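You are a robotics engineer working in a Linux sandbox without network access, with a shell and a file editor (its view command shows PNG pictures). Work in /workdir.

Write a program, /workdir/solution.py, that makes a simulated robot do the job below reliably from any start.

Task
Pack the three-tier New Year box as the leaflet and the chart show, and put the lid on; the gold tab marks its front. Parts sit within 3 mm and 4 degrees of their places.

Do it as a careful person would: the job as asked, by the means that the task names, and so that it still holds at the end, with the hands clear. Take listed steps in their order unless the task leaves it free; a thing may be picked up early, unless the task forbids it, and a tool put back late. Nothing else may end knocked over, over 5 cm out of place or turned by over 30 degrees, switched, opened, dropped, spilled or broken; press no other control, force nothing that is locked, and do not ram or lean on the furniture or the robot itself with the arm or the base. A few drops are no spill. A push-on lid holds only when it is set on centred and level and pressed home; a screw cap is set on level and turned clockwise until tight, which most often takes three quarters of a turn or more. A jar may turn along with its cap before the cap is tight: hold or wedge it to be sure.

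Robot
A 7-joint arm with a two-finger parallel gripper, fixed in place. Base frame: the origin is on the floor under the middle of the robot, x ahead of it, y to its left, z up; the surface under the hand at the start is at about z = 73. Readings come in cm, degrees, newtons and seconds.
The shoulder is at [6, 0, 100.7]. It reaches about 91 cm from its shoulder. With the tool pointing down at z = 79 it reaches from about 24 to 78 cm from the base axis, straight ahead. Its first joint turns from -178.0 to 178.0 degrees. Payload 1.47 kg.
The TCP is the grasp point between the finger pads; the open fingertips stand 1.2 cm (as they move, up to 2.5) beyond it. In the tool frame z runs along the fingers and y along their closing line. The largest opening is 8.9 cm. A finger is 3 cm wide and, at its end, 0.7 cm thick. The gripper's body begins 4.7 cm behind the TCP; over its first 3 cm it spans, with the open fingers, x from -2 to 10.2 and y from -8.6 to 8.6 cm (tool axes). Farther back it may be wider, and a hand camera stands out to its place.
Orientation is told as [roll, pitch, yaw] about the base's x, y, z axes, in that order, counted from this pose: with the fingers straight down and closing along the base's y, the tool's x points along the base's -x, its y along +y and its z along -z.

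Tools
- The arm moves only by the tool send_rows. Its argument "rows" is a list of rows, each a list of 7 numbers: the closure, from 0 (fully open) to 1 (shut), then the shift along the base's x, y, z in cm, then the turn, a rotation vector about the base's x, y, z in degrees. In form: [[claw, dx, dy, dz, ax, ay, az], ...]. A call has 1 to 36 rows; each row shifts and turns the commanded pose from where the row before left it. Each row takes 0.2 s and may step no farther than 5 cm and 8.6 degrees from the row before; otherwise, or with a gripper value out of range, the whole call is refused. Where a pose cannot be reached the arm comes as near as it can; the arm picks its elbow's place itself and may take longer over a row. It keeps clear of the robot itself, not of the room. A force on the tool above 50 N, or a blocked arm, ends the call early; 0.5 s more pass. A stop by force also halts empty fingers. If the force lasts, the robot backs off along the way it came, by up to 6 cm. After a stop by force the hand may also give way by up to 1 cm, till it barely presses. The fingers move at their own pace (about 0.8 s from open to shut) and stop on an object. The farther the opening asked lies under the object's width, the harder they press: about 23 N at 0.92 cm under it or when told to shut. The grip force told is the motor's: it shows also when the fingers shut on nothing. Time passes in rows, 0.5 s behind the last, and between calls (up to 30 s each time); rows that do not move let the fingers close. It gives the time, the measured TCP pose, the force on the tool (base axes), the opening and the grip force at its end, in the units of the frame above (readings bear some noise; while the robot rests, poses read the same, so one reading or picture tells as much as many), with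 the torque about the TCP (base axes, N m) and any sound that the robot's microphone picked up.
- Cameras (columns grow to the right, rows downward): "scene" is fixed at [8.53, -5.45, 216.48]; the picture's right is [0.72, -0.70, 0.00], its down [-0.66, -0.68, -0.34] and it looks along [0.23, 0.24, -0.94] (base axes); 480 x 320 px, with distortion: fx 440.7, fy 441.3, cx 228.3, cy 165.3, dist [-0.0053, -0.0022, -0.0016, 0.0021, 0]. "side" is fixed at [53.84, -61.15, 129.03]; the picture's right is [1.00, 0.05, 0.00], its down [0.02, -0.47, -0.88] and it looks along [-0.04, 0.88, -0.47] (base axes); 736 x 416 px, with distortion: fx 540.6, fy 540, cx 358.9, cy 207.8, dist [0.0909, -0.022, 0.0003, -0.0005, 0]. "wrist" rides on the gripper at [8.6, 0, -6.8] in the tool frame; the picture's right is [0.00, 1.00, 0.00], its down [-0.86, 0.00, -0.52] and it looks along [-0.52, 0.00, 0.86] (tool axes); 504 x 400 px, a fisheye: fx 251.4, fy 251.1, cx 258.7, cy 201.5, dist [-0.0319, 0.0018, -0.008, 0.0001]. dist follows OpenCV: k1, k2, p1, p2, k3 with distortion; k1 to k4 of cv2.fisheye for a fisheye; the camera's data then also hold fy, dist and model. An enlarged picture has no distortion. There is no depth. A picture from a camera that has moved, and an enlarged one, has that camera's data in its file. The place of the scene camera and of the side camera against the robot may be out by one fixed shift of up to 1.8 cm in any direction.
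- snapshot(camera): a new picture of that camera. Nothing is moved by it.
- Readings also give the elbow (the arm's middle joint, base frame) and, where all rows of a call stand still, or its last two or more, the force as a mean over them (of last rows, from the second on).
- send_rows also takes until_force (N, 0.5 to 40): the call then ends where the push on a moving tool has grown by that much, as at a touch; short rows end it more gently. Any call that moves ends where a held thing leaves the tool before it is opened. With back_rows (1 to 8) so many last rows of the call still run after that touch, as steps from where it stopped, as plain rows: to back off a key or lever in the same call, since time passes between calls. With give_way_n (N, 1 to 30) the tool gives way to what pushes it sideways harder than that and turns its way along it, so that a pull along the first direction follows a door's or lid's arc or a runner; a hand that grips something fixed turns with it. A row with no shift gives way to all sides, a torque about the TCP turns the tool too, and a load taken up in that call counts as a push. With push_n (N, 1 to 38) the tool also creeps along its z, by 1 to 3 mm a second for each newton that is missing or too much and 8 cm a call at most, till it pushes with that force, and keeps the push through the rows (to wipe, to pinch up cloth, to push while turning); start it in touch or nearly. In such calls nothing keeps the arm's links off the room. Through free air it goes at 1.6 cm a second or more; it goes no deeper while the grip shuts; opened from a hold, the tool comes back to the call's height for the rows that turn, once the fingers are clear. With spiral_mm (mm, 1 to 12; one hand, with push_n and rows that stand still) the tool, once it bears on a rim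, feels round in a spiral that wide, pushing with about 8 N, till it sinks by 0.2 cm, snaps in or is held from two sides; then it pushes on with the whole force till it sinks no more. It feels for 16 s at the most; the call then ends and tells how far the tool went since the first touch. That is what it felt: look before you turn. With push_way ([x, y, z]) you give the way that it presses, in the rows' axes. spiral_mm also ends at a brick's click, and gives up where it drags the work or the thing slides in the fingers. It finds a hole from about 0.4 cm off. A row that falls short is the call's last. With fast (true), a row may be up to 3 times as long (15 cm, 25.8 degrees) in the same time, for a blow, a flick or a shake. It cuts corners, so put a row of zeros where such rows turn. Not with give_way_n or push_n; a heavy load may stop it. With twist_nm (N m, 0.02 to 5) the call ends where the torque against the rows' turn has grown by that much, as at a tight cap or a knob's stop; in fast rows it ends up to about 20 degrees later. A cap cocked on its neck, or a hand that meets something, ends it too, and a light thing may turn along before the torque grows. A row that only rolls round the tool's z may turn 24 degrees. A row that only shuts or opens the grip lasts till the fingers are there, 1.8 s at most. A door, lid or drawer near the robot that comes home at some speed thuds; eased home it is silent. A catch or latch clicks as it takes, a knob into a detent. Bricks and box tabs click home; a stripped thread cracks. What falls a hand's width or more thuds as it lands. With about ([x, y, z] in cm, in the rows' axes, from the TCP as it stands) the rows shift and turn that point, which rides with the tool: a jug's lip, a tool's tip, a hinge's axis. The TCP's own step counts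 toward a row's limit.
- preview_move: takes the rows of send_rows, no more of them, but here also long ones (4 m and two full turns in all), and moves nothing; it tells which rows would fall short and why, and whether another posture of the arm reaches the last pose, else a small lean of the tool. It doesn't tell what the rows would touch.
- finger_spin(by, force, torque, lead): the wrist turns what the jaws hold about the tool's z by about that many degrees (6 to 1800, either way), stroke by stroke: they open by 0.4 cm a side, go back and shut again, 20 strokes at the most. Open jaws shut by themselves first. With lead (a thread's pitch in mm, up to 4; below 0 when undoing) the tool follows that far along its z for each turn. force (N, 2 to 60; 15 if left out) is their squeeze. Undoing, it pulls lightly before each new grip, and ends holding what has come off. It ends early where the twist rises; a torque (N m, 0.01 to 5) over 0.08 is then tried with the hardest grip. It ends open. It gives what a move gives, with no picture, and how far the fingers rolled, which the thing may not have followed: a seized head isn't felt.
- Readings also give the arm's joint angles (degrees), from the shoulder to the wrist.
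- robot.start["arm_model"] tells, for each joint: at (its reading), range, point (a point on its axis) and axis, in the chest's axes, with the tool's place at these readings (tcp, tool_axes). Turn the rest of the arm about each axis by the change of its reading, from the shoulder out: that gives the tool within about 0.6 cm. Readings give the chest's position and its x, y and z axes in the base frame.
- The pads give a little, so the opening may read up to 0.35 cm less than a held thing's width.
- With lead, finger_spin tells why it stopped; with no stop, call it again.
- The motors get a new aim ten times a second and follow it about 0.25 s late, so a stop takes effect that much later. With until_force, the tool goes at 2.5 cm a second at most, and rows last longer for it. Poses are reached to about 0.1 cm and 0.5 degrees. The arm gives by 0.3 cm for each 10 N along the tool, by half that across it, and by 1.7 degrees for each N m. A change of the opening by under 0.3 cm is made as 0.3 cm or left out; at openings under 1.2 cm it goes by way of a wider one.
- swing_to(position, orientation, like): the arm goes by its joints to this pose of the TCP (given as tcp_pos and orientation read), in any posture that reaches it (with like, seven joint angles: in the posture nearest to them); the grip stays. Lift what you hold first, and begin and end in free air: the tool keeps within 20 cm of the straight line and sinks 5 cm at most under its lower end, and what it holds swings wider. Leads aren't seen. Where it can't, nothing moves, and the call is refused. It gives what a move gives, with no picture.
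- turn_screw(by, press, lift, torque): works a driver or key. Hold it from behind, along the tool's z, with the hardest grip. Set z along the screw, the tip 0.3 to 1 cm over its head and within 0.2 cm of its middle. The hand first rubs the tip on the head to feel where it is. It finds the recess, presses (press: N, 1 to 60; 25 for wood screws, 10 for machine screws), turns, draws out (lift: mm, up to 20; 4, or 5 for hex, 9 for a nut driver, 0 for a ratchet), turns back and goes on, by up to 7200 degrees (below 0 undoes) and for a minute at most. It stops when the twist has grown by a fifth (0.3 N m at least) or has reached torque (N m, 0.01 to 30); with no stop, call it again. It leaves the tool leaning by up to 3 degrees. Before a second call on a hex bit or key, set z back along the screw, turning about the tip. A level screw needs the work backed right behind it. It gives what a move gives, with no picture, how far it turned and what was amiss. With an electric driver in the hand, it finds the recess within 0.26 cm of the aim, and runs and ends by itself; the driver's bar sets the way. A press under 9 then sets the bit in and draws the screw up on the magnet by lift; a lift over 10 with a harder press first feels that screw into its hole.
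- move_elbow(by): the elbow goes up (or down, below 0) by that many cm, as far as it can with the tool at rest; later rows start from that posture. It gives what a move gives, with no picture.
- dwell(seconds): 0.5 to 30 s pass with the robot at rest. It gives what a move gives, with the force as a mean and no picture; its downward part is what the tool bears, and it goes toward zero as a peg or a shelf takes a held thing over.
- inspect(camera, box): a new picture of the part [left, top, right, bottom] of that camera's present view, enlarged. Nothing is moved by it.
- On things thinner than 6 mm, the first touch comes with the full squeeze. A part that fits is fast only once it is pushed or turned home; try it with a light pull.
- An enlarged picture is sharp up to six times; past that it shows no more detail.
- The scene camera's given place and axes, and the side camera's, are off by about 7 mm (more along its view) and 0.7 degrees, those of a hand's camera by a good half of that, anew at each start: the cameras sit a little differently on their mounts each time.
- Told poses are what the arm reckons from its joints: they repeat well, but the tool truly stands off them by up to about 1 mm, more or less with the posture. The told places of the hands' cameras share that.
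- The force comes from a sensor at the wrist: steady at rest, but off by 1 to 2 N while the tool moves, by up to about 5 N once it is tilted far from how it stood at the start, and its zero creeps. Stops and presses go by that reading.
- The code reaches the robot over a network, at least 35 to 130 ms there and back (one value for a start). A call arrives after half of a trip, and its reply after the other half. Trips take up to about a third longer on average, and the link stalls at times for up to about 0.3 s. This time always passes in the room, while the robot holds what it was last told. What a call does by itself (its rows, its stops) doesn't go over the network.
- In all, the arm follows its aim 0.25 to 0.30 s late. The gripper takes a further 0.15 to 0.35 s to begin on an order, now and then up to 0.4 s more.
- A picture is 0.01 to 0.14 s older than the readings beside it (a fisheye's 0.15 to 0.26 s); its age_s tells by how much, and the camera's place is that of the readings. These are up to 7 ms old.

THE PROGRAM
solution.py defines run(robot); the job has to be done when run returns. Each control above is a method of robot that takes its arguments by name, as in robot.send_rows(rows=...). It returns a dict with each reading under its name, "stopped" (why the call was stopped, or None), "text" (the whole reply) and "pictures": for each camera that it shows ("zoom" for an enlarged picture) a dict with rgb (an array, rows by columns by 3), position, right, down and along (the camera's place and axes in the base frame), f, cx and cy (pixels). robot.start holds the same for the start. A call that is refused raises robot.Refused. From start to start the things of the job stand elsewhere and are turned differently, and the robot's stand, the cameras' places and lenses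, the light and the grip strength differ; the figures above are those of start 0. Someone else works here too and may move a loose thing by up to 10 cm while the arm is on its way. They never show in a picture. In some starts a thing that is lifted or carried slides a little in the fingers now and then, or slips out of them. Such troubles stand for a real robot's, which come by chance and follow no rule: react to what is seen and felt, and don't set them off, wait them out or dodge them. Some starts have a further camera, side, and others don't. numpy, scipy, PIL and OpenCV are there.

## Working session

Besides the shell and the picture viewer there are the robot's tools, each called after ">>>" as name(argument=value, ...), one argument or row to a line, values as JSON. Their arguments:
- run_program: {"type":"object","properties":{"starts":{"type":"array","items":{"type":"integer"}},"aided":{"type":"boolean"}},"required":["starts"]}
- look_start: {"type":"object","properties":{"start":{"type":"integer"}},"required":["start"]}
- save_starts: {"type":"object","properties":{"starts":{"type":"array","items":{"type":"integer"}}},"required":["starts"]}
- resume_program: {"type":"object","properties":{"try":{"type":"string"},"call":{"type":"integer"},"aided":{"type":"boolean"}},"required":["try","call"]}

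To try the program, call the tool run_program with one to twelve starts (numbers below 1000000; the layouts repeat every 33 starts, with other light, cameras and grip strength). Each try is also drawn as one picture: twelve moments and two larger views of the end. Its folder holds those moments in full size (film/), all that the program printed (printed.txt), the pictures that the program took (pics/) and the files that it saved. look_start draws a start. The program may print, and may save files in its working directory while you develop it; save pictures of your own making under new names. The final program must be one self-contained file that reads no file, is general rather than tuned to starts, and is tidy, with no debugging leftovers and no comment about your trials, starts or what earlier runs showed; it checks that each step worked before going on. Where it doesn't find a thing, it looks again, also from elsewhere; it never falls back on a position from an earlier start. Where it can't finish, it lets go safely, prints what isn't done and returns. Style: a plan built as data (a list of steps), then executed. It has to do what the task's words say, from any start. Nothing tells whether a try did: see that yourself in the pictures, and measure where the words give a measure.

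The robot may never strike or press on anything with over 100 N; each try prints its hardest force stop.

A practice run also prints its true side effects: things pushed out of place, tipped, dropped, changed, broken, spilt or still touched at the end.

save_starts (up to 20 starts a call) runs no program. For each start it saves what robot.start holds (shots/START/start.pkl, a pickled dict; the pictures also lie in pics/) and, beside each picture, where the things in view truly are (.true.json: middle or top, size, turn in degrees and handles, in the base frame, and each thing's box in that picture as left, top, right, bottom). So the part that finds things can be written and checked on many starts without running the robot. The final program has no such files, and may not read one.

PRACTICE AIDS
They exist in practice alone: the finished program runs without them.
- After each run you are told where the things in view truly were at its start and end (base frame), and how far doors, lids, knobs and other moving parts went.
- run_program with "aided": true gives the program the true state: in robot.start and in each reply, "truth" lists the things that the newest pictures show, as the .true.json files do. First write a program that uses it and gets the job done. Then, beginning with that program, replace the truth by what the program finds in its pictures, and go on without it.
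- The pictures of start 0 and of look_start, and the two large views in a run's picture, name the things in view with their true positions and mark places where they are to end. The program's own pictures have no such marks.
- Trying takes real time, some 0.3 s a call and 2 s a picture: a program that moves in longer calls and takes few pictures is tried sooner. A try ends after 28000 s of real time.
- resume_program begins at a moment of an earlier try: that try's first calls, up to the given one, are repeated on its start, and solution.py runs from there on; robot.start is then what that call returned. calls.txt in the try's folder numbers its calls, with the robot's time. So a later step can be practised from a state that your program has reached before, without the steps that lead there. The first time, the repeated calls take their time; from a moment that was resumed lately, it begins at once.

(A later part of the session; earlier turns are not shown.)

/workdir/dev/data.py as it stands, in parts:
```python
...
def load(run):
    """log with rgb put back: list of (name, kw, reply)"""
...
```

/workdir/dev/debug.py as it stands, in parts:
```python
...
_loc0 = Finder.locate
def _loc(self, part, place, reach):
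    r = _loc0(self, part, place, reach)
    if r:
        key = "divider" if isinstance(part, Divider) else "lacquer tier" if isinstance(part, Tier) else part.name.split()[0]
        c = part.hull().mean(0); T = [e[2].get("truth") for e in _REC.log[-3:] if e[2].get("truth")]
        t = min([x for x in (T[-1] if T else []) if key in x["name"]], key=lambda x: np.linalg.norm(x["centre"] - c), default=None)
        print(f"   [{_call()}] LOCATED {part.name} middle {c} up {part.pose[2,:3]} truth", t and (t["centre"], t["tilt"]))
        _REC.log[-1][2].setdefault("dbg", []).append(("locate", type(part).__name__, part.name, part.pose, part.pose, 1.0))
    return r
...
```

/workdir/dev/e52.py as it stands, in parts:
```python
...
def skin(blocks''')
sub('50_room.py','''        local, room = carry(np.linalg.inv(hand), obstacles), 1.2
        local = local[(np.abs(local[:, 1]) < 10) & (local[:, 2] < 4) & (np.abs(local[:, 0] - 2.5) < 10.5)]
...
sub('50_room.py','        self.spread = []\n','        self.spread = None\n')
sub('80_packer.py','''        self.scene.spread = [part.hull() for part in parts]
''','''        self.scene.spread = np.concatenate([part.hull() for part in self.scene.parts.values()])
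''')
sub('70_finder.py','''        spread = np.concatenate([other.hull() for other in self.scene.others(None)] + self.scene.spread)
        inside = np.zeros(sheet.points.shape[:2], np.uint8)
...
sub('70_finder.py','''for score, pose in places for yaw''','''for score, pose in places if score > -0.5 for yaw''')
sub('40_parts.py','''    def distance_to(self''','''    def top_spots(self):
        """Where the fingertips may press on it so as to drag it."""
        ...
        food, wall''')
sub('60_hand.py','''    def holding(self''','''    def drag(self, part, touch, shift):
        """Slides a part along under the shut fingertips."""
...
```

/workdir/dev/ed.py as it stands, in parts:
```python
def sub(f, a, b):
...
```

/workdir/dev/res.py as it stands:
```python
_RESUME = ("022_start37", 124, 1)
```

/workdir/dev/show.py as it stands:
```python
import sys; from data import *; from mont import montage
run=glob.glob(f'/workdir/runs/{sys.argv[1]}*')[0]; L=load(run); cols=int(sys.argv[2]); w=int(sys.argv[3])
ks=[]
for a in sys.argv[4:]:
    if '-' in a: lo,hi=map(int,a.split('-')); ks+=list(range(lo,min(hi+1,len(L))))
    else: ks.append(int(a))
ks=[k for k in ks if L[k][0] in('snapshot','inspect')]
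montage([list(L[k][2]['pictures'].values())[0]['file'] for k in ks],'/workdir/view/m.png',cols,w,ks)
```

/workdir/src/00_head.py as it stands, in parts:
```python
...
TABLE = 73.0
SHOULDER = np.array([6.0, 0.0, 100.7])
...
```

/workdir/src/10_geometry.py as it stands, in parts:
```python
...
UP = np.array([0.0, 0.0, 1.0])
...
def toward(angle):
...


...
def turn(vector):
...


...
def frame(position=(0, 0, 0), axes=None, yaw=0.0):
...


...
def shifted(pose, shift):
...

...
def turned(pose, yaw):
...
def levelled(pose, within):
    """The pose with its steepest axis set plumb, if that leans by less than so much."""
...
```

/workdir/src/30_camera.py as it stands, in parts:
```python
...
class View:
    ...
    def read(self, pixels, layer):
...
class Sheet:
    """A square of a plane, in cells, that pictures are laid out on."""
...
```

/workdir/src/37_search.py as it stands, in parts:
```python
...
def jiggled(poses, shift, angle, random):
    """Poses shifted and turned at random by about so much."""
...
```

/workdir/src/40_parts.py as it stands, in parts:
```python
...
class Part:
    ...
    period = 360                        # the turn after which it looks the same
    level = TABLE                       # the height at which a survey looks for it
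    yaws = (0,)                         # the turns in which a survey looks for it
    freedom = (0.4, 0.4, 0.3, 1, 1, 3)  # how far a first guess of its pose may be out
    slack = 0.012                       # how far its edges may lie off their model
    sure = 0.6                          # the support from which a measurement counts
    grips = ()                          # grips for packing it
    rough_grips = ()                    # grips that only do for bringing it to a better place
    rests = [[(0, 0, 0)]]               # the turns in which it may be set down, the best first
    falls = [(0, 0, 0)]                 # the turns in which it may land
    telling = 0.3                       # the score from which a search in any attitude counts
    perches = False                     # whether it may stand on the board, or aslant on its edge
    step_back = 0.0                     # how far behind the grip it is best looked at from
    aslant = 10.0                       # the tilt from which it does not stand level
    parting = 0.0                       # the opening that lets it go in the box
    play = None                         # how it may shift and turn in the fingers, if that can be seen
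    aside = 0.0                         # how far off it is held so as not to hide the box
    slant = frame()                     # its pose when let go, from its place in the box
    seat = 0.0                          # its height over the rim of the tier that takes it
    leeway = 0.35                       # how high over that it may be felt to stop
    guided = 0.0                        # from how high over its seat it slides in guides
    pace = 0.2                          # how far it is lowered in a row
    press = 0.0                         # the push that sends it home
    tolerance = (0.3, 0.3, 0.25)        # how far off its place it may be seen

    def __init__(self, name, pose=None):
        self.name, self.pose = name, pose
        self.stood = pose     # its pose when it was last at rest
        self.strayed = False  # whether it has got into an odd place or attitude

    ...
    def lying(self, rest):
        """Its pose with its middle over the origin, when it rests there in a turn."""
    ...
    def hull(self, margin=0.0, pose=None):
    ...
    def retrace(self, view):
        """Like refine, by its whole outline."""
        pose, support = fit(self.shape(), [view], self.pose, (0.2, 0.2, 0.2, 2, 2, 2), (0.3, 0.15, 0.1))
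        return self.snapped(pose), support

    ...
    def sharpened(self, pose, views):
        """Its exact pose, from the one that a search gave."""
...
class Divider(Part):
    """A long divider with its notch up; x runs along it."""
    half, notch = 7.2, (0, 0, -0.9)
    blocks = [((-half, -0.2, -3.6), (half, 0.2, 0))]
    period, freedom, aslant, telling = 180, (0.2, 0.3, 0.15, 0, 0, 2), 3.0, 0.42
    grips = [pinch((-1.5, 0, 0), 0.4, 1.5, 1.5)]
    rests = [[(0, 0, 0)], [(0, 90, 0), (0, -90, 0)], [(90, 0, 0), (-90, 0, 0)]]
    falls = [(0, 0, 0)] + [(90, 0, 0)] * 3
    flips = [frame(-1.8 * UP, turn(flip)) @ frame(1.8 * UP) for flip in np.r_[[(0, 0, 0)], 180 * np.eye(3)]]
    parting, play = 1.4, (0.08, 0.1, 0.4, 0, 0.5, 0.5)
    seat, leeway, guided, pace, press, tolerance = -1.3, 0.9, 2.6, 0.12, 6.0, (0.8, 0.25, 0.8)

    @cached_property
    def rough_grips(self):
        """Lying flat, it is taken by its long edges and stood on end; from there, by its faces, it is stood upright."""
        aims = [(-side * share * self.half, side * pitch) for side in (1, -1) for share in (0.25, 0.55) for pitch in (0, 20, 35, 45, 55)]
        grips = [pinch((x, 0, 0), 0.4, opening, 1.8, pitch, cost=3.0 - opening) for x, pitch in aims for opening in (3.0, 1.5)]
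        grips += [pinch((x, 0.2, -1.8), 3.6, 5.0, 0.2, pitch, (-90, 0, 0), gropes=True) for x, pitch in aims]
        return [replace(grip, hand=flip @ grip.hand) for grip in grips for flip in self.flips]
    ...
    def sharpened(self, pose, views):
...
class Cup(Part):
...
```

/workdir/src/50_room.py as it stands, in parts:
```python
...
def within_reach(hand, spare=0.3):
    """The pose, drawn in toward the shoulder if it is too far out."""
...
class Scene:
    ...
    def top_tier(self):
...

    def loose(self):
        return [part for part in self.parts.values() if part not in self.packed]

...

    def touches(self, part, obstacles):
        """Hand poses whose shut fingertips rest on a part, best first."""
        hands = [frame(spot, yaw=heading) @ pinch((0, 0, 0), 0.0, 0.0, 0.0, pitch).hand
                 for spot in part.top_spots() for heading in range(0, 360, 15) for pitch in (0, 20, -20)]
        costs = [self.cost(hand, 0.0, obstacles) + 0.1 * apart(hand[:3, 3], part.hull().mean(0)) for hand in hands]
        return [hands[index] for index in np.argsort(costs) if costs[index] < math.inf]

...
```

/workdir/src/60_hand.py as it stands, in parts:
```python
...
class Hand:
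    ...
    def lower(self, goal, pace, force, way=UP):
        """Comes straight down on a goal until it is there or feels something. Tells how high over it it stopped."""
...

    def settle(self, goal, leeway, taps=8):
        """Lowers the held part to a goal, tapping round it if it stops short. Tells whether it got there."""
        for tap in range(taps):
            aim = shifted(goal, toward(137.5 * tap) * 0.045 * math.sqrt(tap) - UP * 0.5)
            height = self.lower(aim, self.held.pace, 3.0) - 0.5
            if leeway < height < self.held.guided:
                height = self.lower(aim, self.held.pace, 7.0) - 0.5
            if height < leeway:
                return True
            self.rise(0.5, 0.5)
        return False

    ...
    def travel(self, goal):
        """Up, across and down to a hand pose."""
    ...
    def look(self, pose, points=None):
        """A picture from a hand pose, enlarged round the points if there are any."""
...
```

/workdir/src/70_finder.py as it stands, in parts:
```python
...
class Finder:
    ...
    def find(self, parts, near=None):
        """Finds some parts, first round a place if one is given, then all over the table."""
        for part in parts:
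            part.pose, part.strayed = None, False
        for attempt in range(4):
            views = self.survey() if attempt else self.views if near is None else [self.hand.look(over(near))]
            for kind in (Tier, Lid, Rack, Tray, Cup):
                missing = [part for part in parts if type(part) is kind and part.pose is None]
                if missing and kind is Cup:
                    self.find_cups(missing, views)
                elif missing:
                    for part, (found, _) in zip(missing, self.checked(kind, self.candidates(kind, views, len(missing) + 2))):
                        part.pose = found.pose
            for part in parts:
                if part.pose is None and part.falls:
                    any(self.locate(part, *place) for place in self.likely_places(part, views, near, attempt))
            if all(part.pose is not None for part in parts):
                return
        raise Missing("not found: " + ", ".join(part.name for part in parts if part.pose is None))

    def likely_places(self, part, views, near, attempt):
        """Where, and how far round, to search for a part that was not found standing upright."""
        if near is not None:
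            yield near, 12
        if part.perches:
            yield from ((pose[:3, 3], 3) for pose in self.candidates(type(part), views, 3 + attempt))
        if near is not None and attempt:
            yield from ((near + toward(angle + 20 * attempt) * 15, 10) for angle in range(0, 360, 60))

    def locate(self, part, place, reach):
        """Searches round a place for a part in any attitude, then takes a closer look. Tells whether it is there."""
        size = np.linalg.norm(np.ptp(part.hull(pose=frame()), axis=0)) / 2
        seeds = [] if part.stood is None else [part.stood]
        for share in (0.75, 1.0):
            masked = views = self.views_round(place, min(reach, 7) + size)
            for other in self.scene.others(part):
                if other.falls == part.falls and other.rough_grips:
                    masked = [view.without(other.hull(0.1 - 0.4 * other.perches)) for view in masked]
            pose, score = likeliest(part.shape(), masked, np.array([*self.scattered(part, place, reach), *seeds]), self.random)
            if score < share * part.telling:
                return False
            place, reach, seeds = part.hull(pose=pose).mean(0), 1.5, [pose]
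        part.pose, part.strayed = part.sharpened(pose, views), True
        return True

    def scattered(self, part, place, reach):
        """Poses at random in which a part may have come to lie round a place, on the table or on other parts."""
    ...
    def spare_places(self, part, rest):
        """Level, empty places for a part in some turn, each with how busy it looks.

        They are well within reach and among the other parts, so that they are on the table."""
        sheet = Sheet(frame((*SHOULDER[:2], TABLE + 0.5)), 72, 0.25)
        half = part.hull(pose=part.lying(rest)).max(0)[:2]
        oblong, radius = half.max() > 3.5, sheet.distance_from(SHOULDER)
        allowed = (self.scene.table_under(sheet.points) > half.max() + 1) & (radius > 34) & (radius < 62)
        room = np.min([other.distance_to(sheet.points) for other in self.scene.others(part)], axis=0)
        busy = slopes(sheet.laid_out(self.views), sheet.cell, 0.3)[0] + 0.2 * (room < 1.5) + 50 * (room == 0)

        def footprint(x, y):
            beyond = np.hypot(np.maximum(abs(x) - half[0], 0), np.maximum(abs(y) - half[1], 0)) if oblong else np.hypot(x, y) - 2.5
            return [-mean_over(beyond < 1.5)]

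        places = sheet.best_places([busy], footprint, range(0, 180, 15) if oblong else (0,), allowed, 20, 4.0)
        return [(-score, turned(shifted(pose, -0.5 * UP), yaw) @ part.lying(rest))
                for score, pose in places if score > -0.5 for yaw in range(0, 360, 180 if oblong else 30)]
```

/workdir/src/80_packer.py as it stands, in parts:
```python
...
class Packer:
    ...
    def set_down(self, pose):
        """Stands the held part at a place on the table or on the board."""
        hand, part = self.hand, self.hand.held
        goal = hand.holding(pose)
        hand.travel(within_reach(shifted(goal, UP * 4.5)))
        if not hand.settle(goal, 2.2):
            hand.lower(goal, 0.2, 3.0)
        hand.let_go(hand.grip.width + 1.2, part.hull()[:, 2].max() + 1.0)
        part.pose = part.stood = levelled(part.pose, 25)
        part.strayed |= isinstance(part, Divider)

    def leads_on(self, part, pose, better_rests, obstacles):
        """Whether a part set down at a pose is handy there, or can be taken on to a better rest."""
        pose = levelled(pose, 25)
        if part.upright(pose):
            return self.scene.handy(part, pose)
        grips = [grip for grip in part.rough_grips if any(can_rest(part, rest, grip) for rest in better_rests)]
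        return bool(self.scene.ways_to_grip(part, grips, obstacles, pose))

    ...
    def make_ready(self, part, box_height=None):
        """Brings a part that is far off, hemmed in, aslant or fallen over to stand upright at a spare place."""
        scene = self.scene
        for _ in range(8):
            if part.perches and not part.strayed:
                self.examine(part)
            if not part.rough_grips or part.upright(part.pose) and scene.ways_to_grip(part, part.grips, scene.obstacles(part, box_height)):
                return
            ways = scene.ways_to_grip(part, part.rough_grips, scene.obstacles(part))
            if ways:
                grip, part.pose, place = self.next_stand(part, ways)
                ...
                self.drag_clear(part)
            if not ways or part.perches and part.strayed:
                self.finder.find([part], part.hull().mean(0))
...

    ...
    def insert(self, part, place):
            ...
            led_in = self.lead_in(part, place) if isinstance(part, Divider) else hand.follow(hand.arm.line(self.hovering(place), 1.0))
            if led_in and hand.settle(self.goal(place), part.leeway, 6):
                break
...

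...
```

```bash
cd /workdir/dev && cat > /tmp/e.py <<'E'
from ed import sub
sub('40_parts.py','''    rests = [[(0, 0, 0)]]               # the turns in which it may be set down, the best first
''','''    rests = [[(0, 0, 0)]]               # the turns in which it may be set down, the best first
    rights = 25.0                       # the lean from which it rights itself
''')
sub('40_parts.py','''    guided = 0.0                        # from how high over its seat it slides in guides
''','''    friction = 0.0                      # the force that it may take to slide it in
''')
sub('40_parts.py','''    period, freedom, aslant, telling = 180, (0.2, 0.3, 0.15, 0, 0, 2), 3.0, 0.42''','''    period, freedom, aslant, rights, telling = 180, (0.2, 0.3, 0.15, 0, 0, 2), 3.0, 3.0, 0.42''')
sub('40_parts.py','''    seat, leeway, guided, pace, press, tolerance = -1.3, 0.9, 2.6, 0.12, 6.0, (0.8, 0.25, 0.8)''','''    seat, leeway, friction, pace, press, tolerance = -1.3, 0.9, 7.0, 0.12, 6.0, (0.8, 0.25, 0.8)''')
sub('40_parts.py','''(0.2, 0.2, 0.2, 2, 2, 2), (0.3, 0.15, 0.1))''','''(0.2, 0.2, 0.2, 2, 2, 2), (0.45, 0.3, 0.15, 0.1))''')
sub('60_hand.py','''            if leeway < height < self.held.guided:
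                height = self.lower(aim, self.held.pace, 7.0) - 0.5
''','''            if height > leeway and self.held.friction:
                height = self.lower(aim, self.held.pace, self.held.friction) - 0.5
''')
sub('50_room.py','''    def loose(self):''','''    def covered(self):
        return self.packed[:self.packed.index(self.top_tier)]

    def loose(self):''')
sub('50_room.py','''    def touches(self, part, obstacles):''','''    def leaning_places(self, part, rest):
        """Poses in which a part that can't stand in some turn leans on a wall of the top tier, from inside."""
        feet = [frame(yaw=side) @ frame((x, 6.3, -4.9), turn((-7.5, 0, 0))) for side in range(0, 360, 90) for x in (-3.7, 3.7)]
        return [turned(self.top_tier.pose @ foot, yaw) @ part.lying(rest) for foot in feet for yaw in (0, 180)]

    def touches(self, part, obstacles):''')
sub('70_finder.py','''                    any(self.locate(part, *place) for place in self.likely_places(part, views, near, attempt))''','''                    self.search(part, self.likely_places(part, views, near, attempt))''')
sub('70_finder.py','''        if near is not None and attempt:
            yield from ((near + toward(angle + 20 * attempt) * 15, 10) for angle in range(0, 360, 60))

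    def locate(self, part, place, reach):
        """Searches round a place for a part in any attitude, then takes a closer look. Tells whether it is there."""''','''        if near is not None:
            yield from ((near + toward(angle + 20 * attempt) * (12 + 3 * attempt), 10) for angle in range(0, 360, 60))

    def search(self, part, places):
        """Searches round some places for a part in any attitude, until a match leaves no doubt, and takes the best."""
        best = part.telling
        for place, reach in places:
            score, pose = self.locate(part, place, reach)
            if score > best:
                best, part.pose, part.strayed = score, pose, True
            if best > 1.3 * part.telling:
                break

    def locate(self, part, place, reach):
        """The score and pose of a part's best match round a place; if it is any good, from a closer look."""''')
sub('70_finder.py','''        for share in (0.75, 1.0):
            masked''','''        for _ in range(2):
            masked''')
sub('70_finder.py','''                if other.falls == part.falls and other.rough_grips:''','''                if other.falls == part.falls and other.rough_grips and other not in self.scene.covered():''')
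sub('70_finder.py','''            if score < share * part.telling:
                return False
            place, reach, seeds = part.hull(pose=pose).mean(0), 1.5, [pose]
        part.pose, part.strayed = part.sharpened(pose, views), True
        return True
''','''            if score < 0.75 * part.telling:
                return score, pose
            place, reach, seeds = part.hull(pose=pose).mean(0), 1.5, [pose]
        return score, part.sharpened(pose, views)
''')
sub('70_finder.py','''        They are well within reach and among the other parts, so that they are on the table."""
        sheet = Sheet(frame((*SHOULDER[:2], TABLE + 0.5)), 72, 0.25)
        half = part.hull(pose=part.lying(rest)).max(0)[:2]
''','''        They are well within reach and among the other parts, so that they are on the table."""
        *half, height = part.hull(pose=part.lying(rest)).max(0)
        if height > 30 * min(half):
            return [(0.0, pose) for pose in self.scene.leaning_places(part, rest)]
        sheet = Sheet(frame((*SHOULDER[:2], TABLE + 0.5)), 72, 0.25)
''')
sub('70_finder.py','oblong, radius = half.max() > 3.5,','oblong, radius = max(half) > 3.5,')
sub('70_finder.py','> half.max() + 1)','> max(half) + 1)')
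sub('80_packer.py','''        hand.travel(within_reach(shifted(goal, UP * 4.5)))
        if not hand.settle(goal, 2.2):
            hand.lower(goal, 0.2, 3.0)
''','''        hand.travel(within_reach(shifted(goal, UP * 5.5)))
        if not hand.settle(goal, 2.2):
            hand.lower(goal, 0.2, 3.0)
''')
sub('80_packer.py','levelled(part.pose, 25)','levelled(part.pose, part.rights)')
sub('80_packer.py','levelled(pose, 25)','levelled(pose, part.rights)')
s=open('debug.py').read()
s=s.replace('''    r = _loc0(self, part, place, reach)
    if r:''','''    r = _loc0(self, part, place, reach)
    if r[0] > 0.75 * part.telling:''').replace("c = part.hull().mean(0); T","c = part.hull(pose=r[1]).mean(0); T").replace("up {part.pose[2,:3]} truth","up {r[1][2,:3]} score {r[0]:.2f} truth").replace("part.name, part.pose, part.pose, 1.0))","part.name, r[1], r[1], 1.0))")
open('debug.py','w').write(s)
E
PYTHONPATH=. python3 /tmp/e.py && grep -n "STATE" ../runs/024_start38/printed.txt | tail -5
```

```text
151:   [339] STATE step middle tier: divider from front to back
207:   [459] STATE step top tier on
210:   [463] STATE step top tier on
221:   [481] STATE step top tier: divider from left to right
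226:   [489] STATE step top tier: divider from left to right
```

```bash
cd /workdir/dev && cat > /tmp/e.py <<'E'
from ed import sub
sub('60_hand.py','def settle(self, goal, leeway, taps=8):','def settle(self, goal, leeway, friction=0.0):')
sub('60_hand.py','for tap in range(taps):','for tap in range(7):')
sub('60_hand.py','''            if height > leeway and self.held.friction:
                height = self.lower(aim, self.held.pace, self.held.friction) - 0.5
''','''            if height > leeway and friction:
                height = self.lower(aim, self.held.pace, friction) - 0.5
''')
sub('80_packer.py','part.leeway, 6)','part.leeway, part.friction)')
E
PYTHONPATH=. python3 /tmp/e.py; cd ..; echo '_RESUME = ("024_start38", 489, 2)' > dev/res.py; cat > dev/cfg.py <<'E'
_RATE, _FIRST, _SEED, _GO_ON = {"Divider": 1.0}, 0.0, 1, False
_SKIP = list(Cup.foods) + ["tray", "lid"]
E
dev/build.sh dev/debug.py dev/cfg.py dev/inject.py dev/res.py dev/state.py; cat > dev/p.sh <<'E'
#!/bin/bash
# usage: p.sh RUN [tail]
grep -v '^$' /workdir/runs/$1*/printed.txt | grep -v "see_held\|see_box\|measure Cup\|^       \[\|feel 0.04" | cut -c1-${3:-200} | tail -n ${2:-60}
E
chmod +x dev/p.sh
```

```text
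(no output)
```

>>> resume_program(
  try="024_start38",
  call=489,
  aided=true,
)

```text
start 38: the program crashed; ended at 1279 s after 101 calls; force stops 0; side effects: feast along2 is still touched; picture: runs/025_start38/film.png
truly, at the start (base frame, cm): footed bottom tier middle [50.9, 1.8, 76.5], turned -84.0 degrees; lacquer tier middle [42.3, 21.0, 75.9], turned -90.0 degrees; lacquer tier middle [60.7, 21.1, 75.9], turned -88.0 degrees; lacquer lid middle [60.4, 39.4, 74.6], turned -90.0 degrees; long divider middle [49.0, 39.6, 75.6], turned -84.0 degrees; long divider middle [46.0, 39.3, 75.6], turned -84.0 degrees; long divider middle [43.0, 39.0, 75.6], turned -84.0 degrees; long divider middle [40.1, 38.6, 75.6], turned -84.0 degrees; long divider middle [37.1, 38.3, 75.6], turned -84.0 degrees; short divider middle [34.1, 38.2, 75.6], turned -84.0 degrees; taro cup middle [57.9, -39.8, 75.8], turned -110.0 degrees; carrot cup middle [64.3, -15.3, 75.8], turned 78.0 degrees; lotus root cup middle [38.3, -43.6, 75.4], turned -41.0 degrees; kelp roll cup middle [70.4, -22.3, 74.8], turned 177.0 degrees; black bean cup middle [56.0, -18.3, 75.8], turned -149.0 degrees; chestnut cup middle [70.3, -1.8, 74.8], turned -176.0 degrees
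truly, at the end (base frame, cm): footed bottom tier middle [50.9, 1.7, 76.5], turned -84.0 degrees; lacquer tier middle [51.2, 1.8, 82.3], turned -84.0 degrees; lacquer tier middle [51.1, 1.9, 87.5], turned -84.0 degrees; lacquer lid middle [60.6, 39.9, 74.6], turned -92.0 degrees; long divider middle [51.3, 1.8, 76.9], turned 96.0 degrees; long divider middle [51.2, 1.8, 82.1], turned 96.0 degrees; long divider middle [52.9, -34.6, 80.3], turned -180.0 degrees; long divider middle [51.2, 1.8, 76.9], turned -174.0 degrees; long divider middle [51.2, 1.8, 82.1], turned -174.0 degrees; short divider middle [34.1, 38.1, 75.6], turned -83.0 degrees; taro cup middle [57.9, -39.8, 75.8], turned -110.0 degrees; carrot cup middle [64.3, -15.3, 75.8], turned 78.0 degrees; lotus root cup middle [49.0, -26.7, 75.8], turned -69.0 degrees; kelp roll cup middle [70.4, -22.3, 74.8], turned 177.0 degrees; black bean cup middle [56.0, -18.3, 75.8], turned -149.0 degrees; chestnut cup middle [70.3, -1.8, 74.8], turned -176.0 degrees
































































































































































































































































































































































































































































































































































































































































































































































































































































































































































































































































































































































































































































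Traceback (most recent call last):
  File "solution.py", line 2153, in run
    try: _run(rec)
         ~~~~^^^^^
  File "solution.py", line 1955, in run
    action(packer, *details)
    ~~~~~~^^^^^^^^^^^^^^^^^^
  File "solution.py", line 2098, in go
    return action(packer, *a)
  File "solution.py", line 1692, in pack
    self.keep_trying(part, self.put_in, places)
    ~~~~~~~~~~~~~~~~^^^^^^^^^^^^^^^^^^^^^^^^^^^
  File "solution.py", line 1711, in keep_trying
    return action(part, *details)
  File "solution.py", line 1826, in put_in
    self.insert(part, place)
    ~~~~~~~~~~~^^^^^^^^^^^^^
  File "solution.py", line 2049, in _insert
    if _rng is None: _rng = _random.Random(_SEED + int(1000 * abs(self.hand.robot.start["tcp_pos"][0] + 7 * self.hand.robot.start["tcp_pos"][1])) + int(self.hand.robot.start["pictures"]["wrist"]["rgb"].sum()))
                                                                                                                                                        ~~~~~~~~~~~~~~~~~~~~~~~~~~~~~~~~~^^^^^^^^^
KeyError: 'wrist'
```

```bash
cd /workdir && sed -i 's/ + int(self.hand.robot.start\["pictures"\]\["wrist"\]\["rgb"\].sum()))/ + int(1e4 * abs(self.hand.camera.error[0])))/' dev/inject.py && dev/p.sh 025 70 | head -60
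```

```text
   [44] NEXT third lower divider of 20 ways: width 3.6 open 5.0 pick [43.6   4.5  94.04] up [ 0.27 -0.   -0.96] -> place [45.83  4.94 97.45] up [-0.6  -0.01 -0.8 ] part up [-0.99  0.14 -0.01]
   [46] retrace Divider third lower divider: at [46.3   3.02 89.38] yaw 6.0 tilt 89.7 d [-0.01  0.01 -0.04] sup 0.98
   [47] lower f4.0: -0.06 over; side [0.01 0.  ] [ 0.06 -0.3  -0.1 ] F [-0.3, -0.2, 0.5] roll 1 
   [48] lower f3.0: -0.10 over; side [-0.05  0.04] [ 0.06  0.2  -0.1 ] F [-0.1, -0.3, 0.7] roll 1 
   [54] lower f3.0: 0.82 over; side [-0.42 -0.03] [0.16 0.05 0.05] F [0.1, 0.3, 1.3] roll 1 STOP
   [56] NEXT third lower divider of 112 ways: width 0.4 open 3.0 pick [43.41  1.82 97.42] up [-0.71 -0.14 -0.69] -> place [ 48.16 -34.5   77.7 ] up [ 0.71 -0.   -0.71] part up [0. 0. 1.]
   [58] retrace Divider third lower divider: at [43.84  3.01 92.87] yaw -171.1 tilt 89.6 d [ 0.   0.1 -0. ] sup 0.29
third lower divider: the third lower divider is not where it was
   [60] STATE step top tier: divider from left to right
   [68] likeliest 204001: at [48.28  3.31 88.42] up [-0.4   0.91 -0.08] score 0.70
   [74] likeliest 25501: at [48.03  6.91 88.71] up [0.4  0.91 0.01] score 0.66
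   [74] LOCATED third lower divider middle [48.14  5.1  88.68] up [-0.4   0.92  0.02] score 0.66 truth ([48.2, 5.1, 88.6], 89)
   [74] NEXT third lower divider of 12 ways: width 3.6 open 5.0 pick [45.12  5.04 93.07] up [ 0.37  0.02 -0.93] -> place [45.83  4.94 97.45] up [-0.6  -0.01 -0.8 ] part up [-0.99  0.14 -0.01]
   [76] retrace Divider third lower divider: at [48.16  3.3  88.86] yaw 2.4 tilt 88.9 d [-0.12  0.1   0.01] sup 0.96
   [77] lower f4.0: 0.06 over; side [0.05 0.04] [-0.   -0.08 -0.25] F [-0.2, -0.2, 0.4] roll 4 
   [78] lower f3.0: -0.09 over; side [-0.02  0.05] [-0.   -0.08 -0.25] F [-0.1, -0.2, 0.5] roll 4 
   [84] lower f3.0: 0.87 over; side [-0.48  0.  ] [-0.09  0.04  0.04] F [-0.3, 0.5, 1.4] roll 1 STOP
   [86] NEXT third lower divider of 112 ways: width 0.4 open 3.0 pick [43.38  1.77 97.48] up [-0.7  -0.14 -0.7 ] -> place [ 48.16 -34.5   77.7 ] up [ 0.71 -0.   -0.71] part up [0. 0. 1.]
   [88] retrace Divider third lower divider: at [43.9   2.98 93.03] yaw -173.8 tilt 89.5 d [ 0.09 -0.01 -0.02] sup 0.69
   [90] lower f4.0: -0.07 over; side [-0.    0.17] [0.18 0.07 0.1 ] F [0.1, -0.5, 1.4] roll 79 
   [94] lower f3.0: 2.30 over; side [1.56 0.04] [-0.15  0.33 -0.03] F [-0.2, -0.4, 0.2] roll -39 STOP
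   [98] retrace Divider third lower divider: at [ 52.79 -34.57  78.45] yaw 0.4 tilt 0.0 d [ 0.12 -0.01  0.02] sup 0.98
   [99] lower f4.0: -0.09 over; side [ 0.01 -0.05] [ 0.2  -0.2   0.07] F [0.3, 0.1, 0.5] roll -38 
Traceback (most recent call last):
  File "solution.py", line 2153, in run
    try: _run(rec)
         ~~~~^^^^^
  File "solution.py", line 1955, in run
    action(packer, *details)
    ~~~~~~^^^^^^^^^^^^^^^^^^
  File "solution.py", line 2098, in go
    return action(packer, *a)
  File "solution.py", line 1692, in pack
    self.keep_trying(part, self.put_in, places)
    ~~~~~~~~~~~~~~~~^^^^^^^^^^^^^^^^^^^^^^^^^^^
  File "solution.py", line 1711, in keep_trying
    return action(part, *details)
  File "solution.py", line 1826, in put_in
    self.insert(part, place)
    ~~~~~~~~~~~^^^^^^^^^^^^^
  File "solution.py", line 2049, in _insert
    if _rng is None: _rng = _random.Random(_SEED + int(1000 * abs(self.hand.robot.start["tcp_pos"][0] + 7 * self.hand.robot.start["tcp_pos"][1])) + int(self.hand.robot.start["pictures"]["wrist"]["rgb"
                                                                                                                                                        ~~~~~~~~~~~~~~~~~~~~~~~~~~~~~~~~~^^^^^^^^^
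KeyError: 'wrist'
real time 245 s, cpu 38 s, 102 calls
Traceback (most recent call last):
  File "solution.py", line 2153, in run
    try: _run(rec)
         ~~~~^^^^^
  File "solution.py", line 1955, in run
    action(packer, *details)
    ~~~~~~^^^^^^^^^^^^^^^^^^
  File "solution.py", line 2098, in go
    return action(packer, *a)
  File "solution.py", line 1692, in pack
    self.keep_trying(part, self.put_in, places)
```

View /workdir/runs/025_start38/film.png

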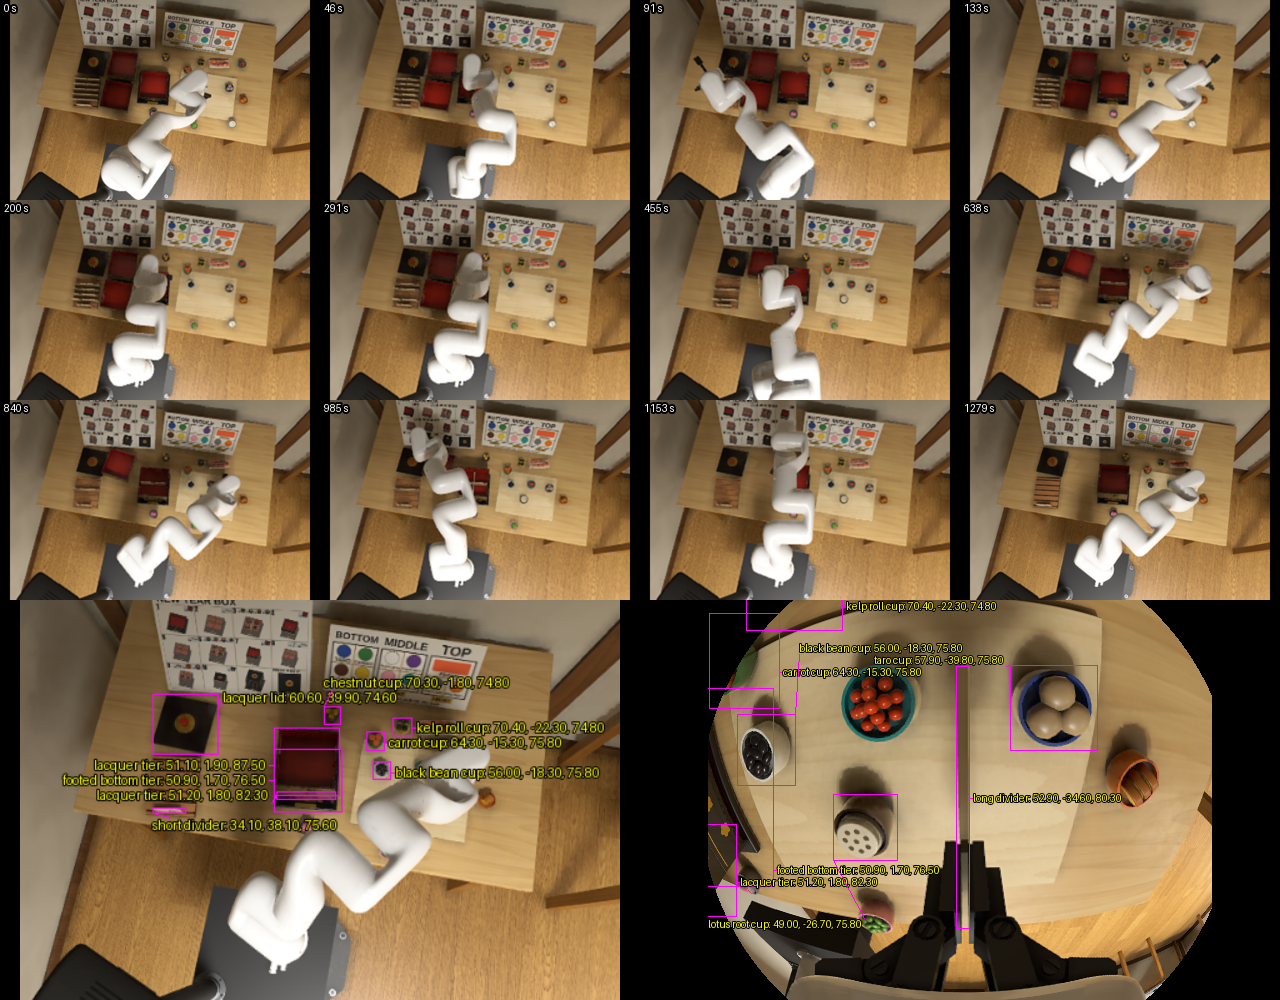

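```bash
cd /workdir/dev && ./p.sh 025 200 | head -16; cat > tr2.py <<'E'
import sys; from data import *
run=glob.glob(f'/workdir/runs/{sys.argv[1]}*')[0]; L=load(run); key=sys.argv[4]; near=np.array(list(map(float,sys.argv[5].split(','))))
for k in range(int(sys.argv[2]),min(len(L),int(sys.argv[3])+1)):
    n,kw,r=L[k]; t=[x for x in r.get('truth') or [] if key in x['name']]
    t=min(t,key=lambda x:np.linalg.norm(x['centre']-near),default=None); t=t and (t['centre'],t['yaw'],t['tilt'])
    if 'tcp_pos' in r: print(k,len(kw.get('rows',[])),r['tcp_pos'],r['orientation'],'gap',r['finger_gap'],'F',r['contact_force'],'S' if r['stopped'] else '',t or '')
    else: print(k,n,t)
E
python3 tr2.py 025 16 30 "long div" 46,4,92; python3 tr2.py 025 46 58 "long div" 46,4,92;  python3 tr2.py 025 76 96 "long div" 46,4,92; python3 show.py 025 4 320 14 16 28 46 58 76 88 98
```

```text
   [0] STATE step top tier: divider from left to right
   [8] likeliest 204001: at [48.06  3.23 88.84] up [-0.37  0.92  0.12] score 0.74
   [14] likeliest 25501: at [49.57  6.44 88.58] up [0.38 0.92 0.04] score 0.76
   [14] LOCATED third lower divider middle [48.8   4.83 88.53] up [ 0.39 -0.92 -0.01] score 0.76 truth ([48.9, 4.9, 88.5], 90)
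done: load
   [14] STATE step top tier: divider from left to right
   [14] NEXT third lower divider of 12 ways: width 3.6 open 5.0 pick [47.68  5.31 91.95] up [ 0.53 -0.01 -0.85] -> place [45.98  4.98 95.38] up [-0.45 -0.01 -0.89] part up [-0.99  0.14 -0.01]
   [16] retrace Divider third lower divider: at [48.    3.21 88.6 ] yaw -24.2 tilt 89.5 d [-0.08  0.05  0.  ] sup 1.00
   [17] lower f4.0: 0.01 over; side [0.04 0.03] [ 0.18  0.08 -0.18] F [-0.6, -0.5, 0.0] roll 32 
   [18] lower f3.0: 0.05 over; side [0.05 0.06] [ 0.18 -0.02 -0.18] F [-0.5, -1.6, 0.1] roll 32 STOP
   [24] lower f3.0: 0.80 over; side [-0.27  0.03] [-0.04  0.08  0.21] F [0.1, -0.1, 1.1] roll 1 STOP
   [26] NEXT third lower divider of 112 ways: width 0.4 open 3.0 pick [43.42  1.76 97.41] up [-0.7  -0.14 -0.7 ] -> place [ 48.16 -34.5   77.7 ] up [ 0.71 -0.   -0.71] part up [0. 0. 1.]
   [28] retrace Divider third lower divider: at [43.83  2.89 92.83] yaw -172.9 tilt 89.6 d [-0.02  0.13  0.03] sup 0.37
third lower divider: the third lower divider is not where it was
   [30] STATE step top tier: divider from left to right
   [38] likeliest 204001: at [46.38  3.03 89.18] up [-0.49  0.87 -0.05] score 0.65
16 inspect ([48.9, 4.9, 88.5], 155.0, 90)
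17 15 [47.65, 5.28, 92.44] [-0.7, 32.3, 155.4] gap 4.99 F [-0.6, -0.5, 0.0]  ([48.9, 4.9, 88.5], 155.0, 90)
18 19 [47.63, 5.27, 91.18] [-0.7, 32.2, 155.4] gap 4.96 F [-0.5, -1.6, 0.1] S ([48.9, 4.9, 88.5], 155.0, 90)
19 4 [47.67, 5.32, 91.47] [-0.7, 32.3, 155.4] gap 4.99 F [-0.4, -0.5, -0.2]  ([48.9, 4.9, 88.5], 155.0, 90)
20 1 [47.67, 5.32, 91.47] [-0.7, 32.3, 155.4] gap 3.58 F [-0.3, -0.5, 0.1]  ([48.9, 4.8, 88.5], 156.0, 89)
21 8 [47.64, 5.24, 95.98] [-0.7, 32.3, 155.4] gap 3.58 F [-0.3, -0.5, -0.3]  ([48.9, 4.7, 93.0], 156.0, 89)
22 15 [45.57, 4.87, 100.62] [-0.6, -26.8, -174.0] gap 3.58 F [-0.1, 0.0, 1.1]  ([43.7, 4.7, 98.0], -170.0, 90)
23 36 [45.58, 4.86, 96.44] [-0.6, -26.8, -174.0] gap 3.58 F [0.1, 0.2, 0.7]  ([43.7, 4.7, 93.8], -170.0, 90)
24 17 [45.62, 4.9, 95.35] [-0.6, -26.8, -174.0] gap 3.58 F [0.1, -0.1, 1.1] S ([43.8, 4.7, 92.7], -170.0, 90)
25 1 [45.61, 4.9, 95.35] [-0.6, -26.8, -174.0] gap 4.8 F [0.1, 0.1, 0.5]  ([46.1, 4.8, 89.2], -174.0, 90)
26 10 [45.55, 4.88, 103.81] [-0.6, -26.7, -174.0] gap 4.8 F [0.0, 0.1, 0.7]  ([46.2, 4.8, 89.2], -174.0, 90)
27 21 [43.31, 1.79, 105.68] [-11.9, -44.8, 104.1] gap 3.01 F [0.3, -0.8, 1.1]  ([46.2, 4.8, 89.2], -174.0, 90)
28 inspect ([46.2, 4.8, 89.2], -174.0, 90)
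29 1 [43.31, 1.8, 105.69] [-11.9, -44.8, 104.2] gap 3.58 F [0.3, -0.6, 1.2]  ([46.2, 4.8, 89.2], -174.0, 90)
30 2 [43.3, 1.8, 106.68] [-11.9, -44.8, 104.1] gap 3.58 F [0.3, -0.9, 1.2]  ([46.2, 4.8, 89.2], -174.0, 90)
46 inspect ([46.2, 4.8, 89.2], -174.0, 90)
47 16 [43.61, 4.53, 94.4] [-0.3, 15.3, -174.1] gap 4.99 F [-0.3, -0.2, 0.5]  ([46.2, 4.8, 89.2], -174.0, 90)
48 18 [43.56, 4.5, 93.06] [-0.3, 15.8, -174.1] gap 4.99 F [-0.1, -0.3, 0.7]  ([46.2, 4.8, 89.2], -174.0, 90)
49 4 [43.57, 4.5, 93.2] [-0.3, 15.9, -174.1] gap 4.99 F [-0.3, -0.4, 0.4]  ([46.2, 4.8, 89.2], -174.0, 90)
50 1 [43.62, 4.5, 93.27] [-0.2, 16.0, -174.1] gap 3.58 F [1.2, -0.4, 2.3]  ([46.2, 4.8, 89.2], -174.0, 90)
51 7 [43.56, 4.46, 97.76] [-0.3, 15.9, -174.1] gap 3.58 F [-0.3, -0.4, 0.5]  ([46.2, 4.7, 93.7], -174.0, 90)
52 11 [45.2, 4.86, 102.46] [-0.7, -36.5, -173.8] gap 3.58 F [0.0, 0.3, 0.7]  ([43.6, 4.8, 97.9], -170.0, 91)
53 36 [45.3, 4.9, 98.22] [-0.8, -36.5, -173.8] gap 3.58 F [0.0, 0.4, 0.8]  ([43.7, 4.8, 93.7], -170.0, 91)
54 17 [45.31, 4.92, 97.26] [-0.7, -36.5, -173.8] gap 3.58 F [0.1, 0.3, 1.3] S ([43.7, 4.8, 92.7], -170.0, 91)
55 1 [45.31, 4.92, 97.25] [-0.7, -36.5, -173.8] gap 4.8 F [-0.2, 0.4, 0.7]  ([43.1, 4.8, 92.4], -175.0, 90)
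56 8 [45.22, 4.92, 103.9] [-0.7, -36.5, -173.8] gap 4.8 F [0.0, 0.5, 0.7]  ([48.2, 5.1, 88.6], -178.0, 89)
57 22 [43.28, 1.87, 105.78] [-11.2, -45.1, 104.0] gap 3.01 F [0.3, -0.4, 0.9]  ([48.2, 5.1, 88.6], -178.0, 89)
58 inspect ([48.2, 5.1, 88.6], -178.0, 89)
76 inspect ([48.2, 5.1, 88.6], -178.0, 89)
77 15 [45.05, 5.0, 93.65] [1.3, 21.8, -176.4] gap 4.99 F [-0.2, -0.2, 0.4]  ([48.2, 5.1, 88.6], -178.0, 89)
78 20 [45.03, 4.96, 92.2] [1.3, 21.8, -176.4] gap 4.99 F [-0.1, -0.2, 0.5]  ([48.2, 5.1, 88.6], -178.0, 89)
79 4 [45.02, 4.97, 92.39] [1.3, 21.9, -176.4] gap 4.99 F [-0.4, -0.2, 0.5]  ([48.2, 5.1, 88.6], -178.0, 89)
80 1 [45.03, 4.97, 92.4] [1.3, 21.9, -176.4] gap 3.58 F [-0.3, -0.2, 0.4]  ([48.2, 5.1, 88.6], -177.0, 89)
81 8 [45.02, 5.01, 96.88] [1.3, 21.9, -176.5] gap 3.58 F [-0.5, -0.1, 0.2]  ([48.2, 5.1, 93.1], -177.0, 89)
82 12 [45.17, 4.79, 102.54] [-0.6, -36.9, -173.6] gap 3.58 F [0.1, 0.6, 0.8]  ([43.6, 4.7, 97.8], -169.0, 91)
83 36 [45.22, 4.86, 98.31] [-0.6, -36.9, -173.6] gap 3.58 F [-0.1, 0.4, 0.8]  ([43.6, 4.7, 93.6], -169.0, 91)
84 17 [45.21, 4.87, 97.4] [-0.6, -36.9, -173.6] gap 3.58 F [-0.3, 0.5, 1.4] S ([43.6, 4.7, 92.7], -169.0, 91)
85 1 [45.2, 4.87, 97.4] [-0.6, -36.9, -173.6] gap 4.8 F [-0.2, 0.7, 1.1]  ([43.5, 4.8, 92.7], -175.0, 90)
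86 8 [45.19, 4.89, 103.92] [-0.6, -36.9, -173.6] gap 4.8 F [-0.1, 0.4, 0.6]  ([43.5, 4.8, 92.7], -175.0, 90)
87 22 [43.28, 1.82, 105.78] [-11.5, -44.9, 103.6] gap 3.01 F [-0.1, -0.3, 1.1]  ([43.5, 4.8, 92.7], -175.0, 90)
88 inspect ([43.5, 4.8, 92.7], -175.0, 90)
89 2 [41.98, 1.63, 105.61] [-12.8, -43.7, 108.3] gap 3.01 F [-0.1, -0.6, 0.8]  ([43.5, 4.8, 92.7], -175.0, 90)
90 26 [43.19, 1.86, 97.48] [-12.8, -43.7, 108.3] gap 3.01 F [0.1, -0.5, 1.4]  ([43.5, 4.8, 92.7], -175.0, 90)
91 1 [43.22, 1.87, 97.47] [-12.9, -43.7, 108.3] gap 0.38 F [1.0, -0.3, 1.0]  ([43.5, 4.8, 92.7], -173.0, 90)
92 7 [42.44, 1.76, 101.86] [-12.8, -43.7, 108.3] gap 0.38 F [0.5, -0.4, 0.8]  ([42.8, 4.7, 97.1], -173.0, 90)
93 19 [48.14, -34.52, 83.04] [-0.1, 44.9, 180.0] gap 0.38 F [-0.3, -0.4, 0.3]  ([51.2, 1.8, 82.1], 96.0, 0)
94 36 [48.15, -34.55, 79.42] [-0.2, 45.4, 179.9] gap 0.38 F [-0.2, -0.4, 0.2] S ([51.2, 1.8, 82.1], 96.0, 0)
95 1 [48.15, -34.56, 79.42] [-0.2, 45.4, 179.9] gap 1.6 F [-0.4, -0.2, 0.3]  ([51.2, 1.8, 82.1], 96.0, 0)
96 4 [48.12, -34.56, 82.36] [-0.2, 45.4, 179.9] gap 1.6 F [-0.4, -0.4, 0.0]  ([51.2, 1.8, 82.1], 96.0, 0)
```

View /workdir/view/m.png

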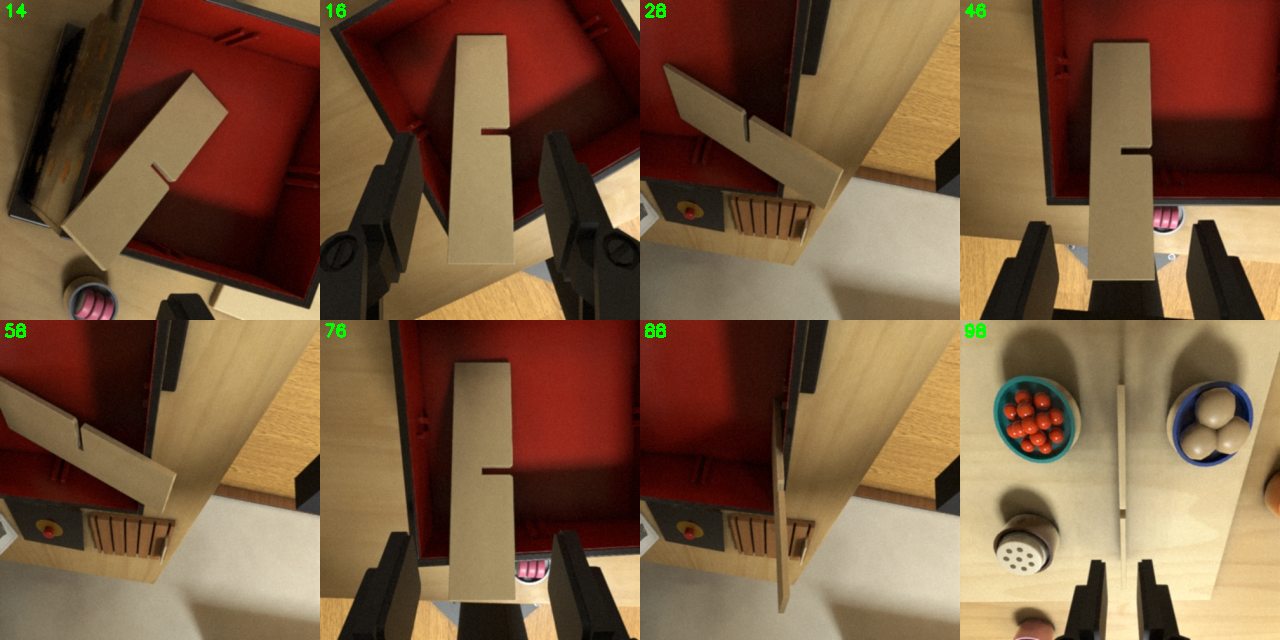

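```bash
cd /workdir/dev && cat > /tmp/e.py <<'E'
from ed import sub
sub('40_parts.py','''(0.2, 0.2, 0.2, 2, 2, 2), (0.45, 0.3, 0.15, 0.1))''','''(0.15, 0.15, 0.15, 1, 1, 1), (0.2, 0.1))''')
sub('50_room.py','frame((x, 6.3, -4.9), turn((-7.5, 0, 0)))','frame((x, 6.68, -4.9), turn((-4, 0, 0)))')
sub('80_packer.py','if not ways or part.perches and part.strayed:','if not ways or part.strayed:')
sub('70_finder.py','''        seeds = [] if part.stood is None else [part.stood]
''','''        seeds = [] if part.stood is None else jiggled(np.array([part.stood] * 2000), 0.3, 3, self.random)
''')
sub('70_finder.py','''np.array([*self.scattered(part, place, reach), *seeds])''','''np.array([*self.scattered(part, place, reach), *seeds])''')
sub('70_finder.py','''1.5, [pose]
''','''1.5, jiggled(np.array([pose] * 2000), 0.2, 2, self.random)
''')
E
PYTHONPATH=. python3 /tmp/e.py; cd ..; dev/build.sh dev/debug.py dev/cfg.py dev/inject.py dev/res.py dev/state.py
```

```text
(no output)
```

>>> resume_program(
  try="024_start38",
  call=489,
  aided=true,
)

```text
start 38: the program ran to its end; ended at 1285 s after 132 calls; force stops 0; side effects: none; picture: runs/026_start38/film.png
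truly, at the start (base frame, cm): footed bottom tier middle [50.9, 1.8, 76.5], turned -84.0 degrees; lacquer tier middle [42.3, 21.0, 75.9], turned -90.0 degrees; lacquer tier middle [60.7, 21.1, 75.9], turned -88.0 degrees; lacquer lid middle [60.4, 39.4, 74.6], turned -90.0 degrees; long divider middle [49.0, 39.6, 75.6], turned -84.0 degrees; long divider middle [46.0, 39.3, 75.6], turned -84.0 degrees; long divider middle [43.0, 39.0, 75.6], turned -84.0 degrees; long divider middle [40.1, 38.6, 75.6], turned -84.0 degrees; long divider middle [37.1, 38.3, 75.6], turned -84.0 degrees; short divider middle [34.1, 38.2, 75.6], turned -84.0 degrees; taro cup middle [57.9, -39.8, 75.8], turned -110.0 degrees; carrot cup middle [64.3, -15.3, 75.8], turned 78.0 degrees; lotus root cup middle [38.3, -43.6, 75.4], turned -41.0 degrees; kelp roll cup middle [70.4, -22.3, 74.8], turned 177.0 degrees; black bean cup middle [56.0, -18.3, 75.8], turned -149.0 degrees; chestnut cup middle [70.3, -1.8, 74.8], turned -176.0 degrees
truly, at the end (base frame, cm): footed bottom tier middle [50.9, 1.7, 76.5], turned -84.0 degrees; lacquer tier middle [51.3, 1.8, 82.3], turned -84.0 degrees; lacquer tier middle [51.2, 1.8, 87.5], turned -84.0 degrees; lacquer lid middle [60.6, 39.9, 74.6], turned -92.0 degrees; long divider middle [34.7, 14.9, 73.2], turned -90.0 degrees; short divider middle [34.1, 38.1, 75.6], turned -83.0 degrees; taro cup middle [57.9, -39.8, 75.8], turned -110.0 degrees; carrot cup middle [64.3, -15.3, 75.8], turned 78.0 degrees; lotus root cup middle [49.0, -26.7, 75.8], turned -69.0 degrees; kelp roll cup middle [70.4, -22.3, 74.8], turned 177.0 degrees; black bean cup middle [56.0, -18.3, 75.8], turned -149.0 degrees; chestnut cup middle [70.3, -1.8, 74.8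], turned -176.0 degrees; green bean cup middle [33.8, -23.5, 74.8], turned 56.0 degrees; salmon roe cup middle [58.2, -29.6, 75.8], turned -165.0 degrees; fish cake cup middle [36.3, -0.7, 74.8], turned -1.0 degrees; egg roll cup middle [52.7, -48.5, 74.8], turned -132.0 degrees
```

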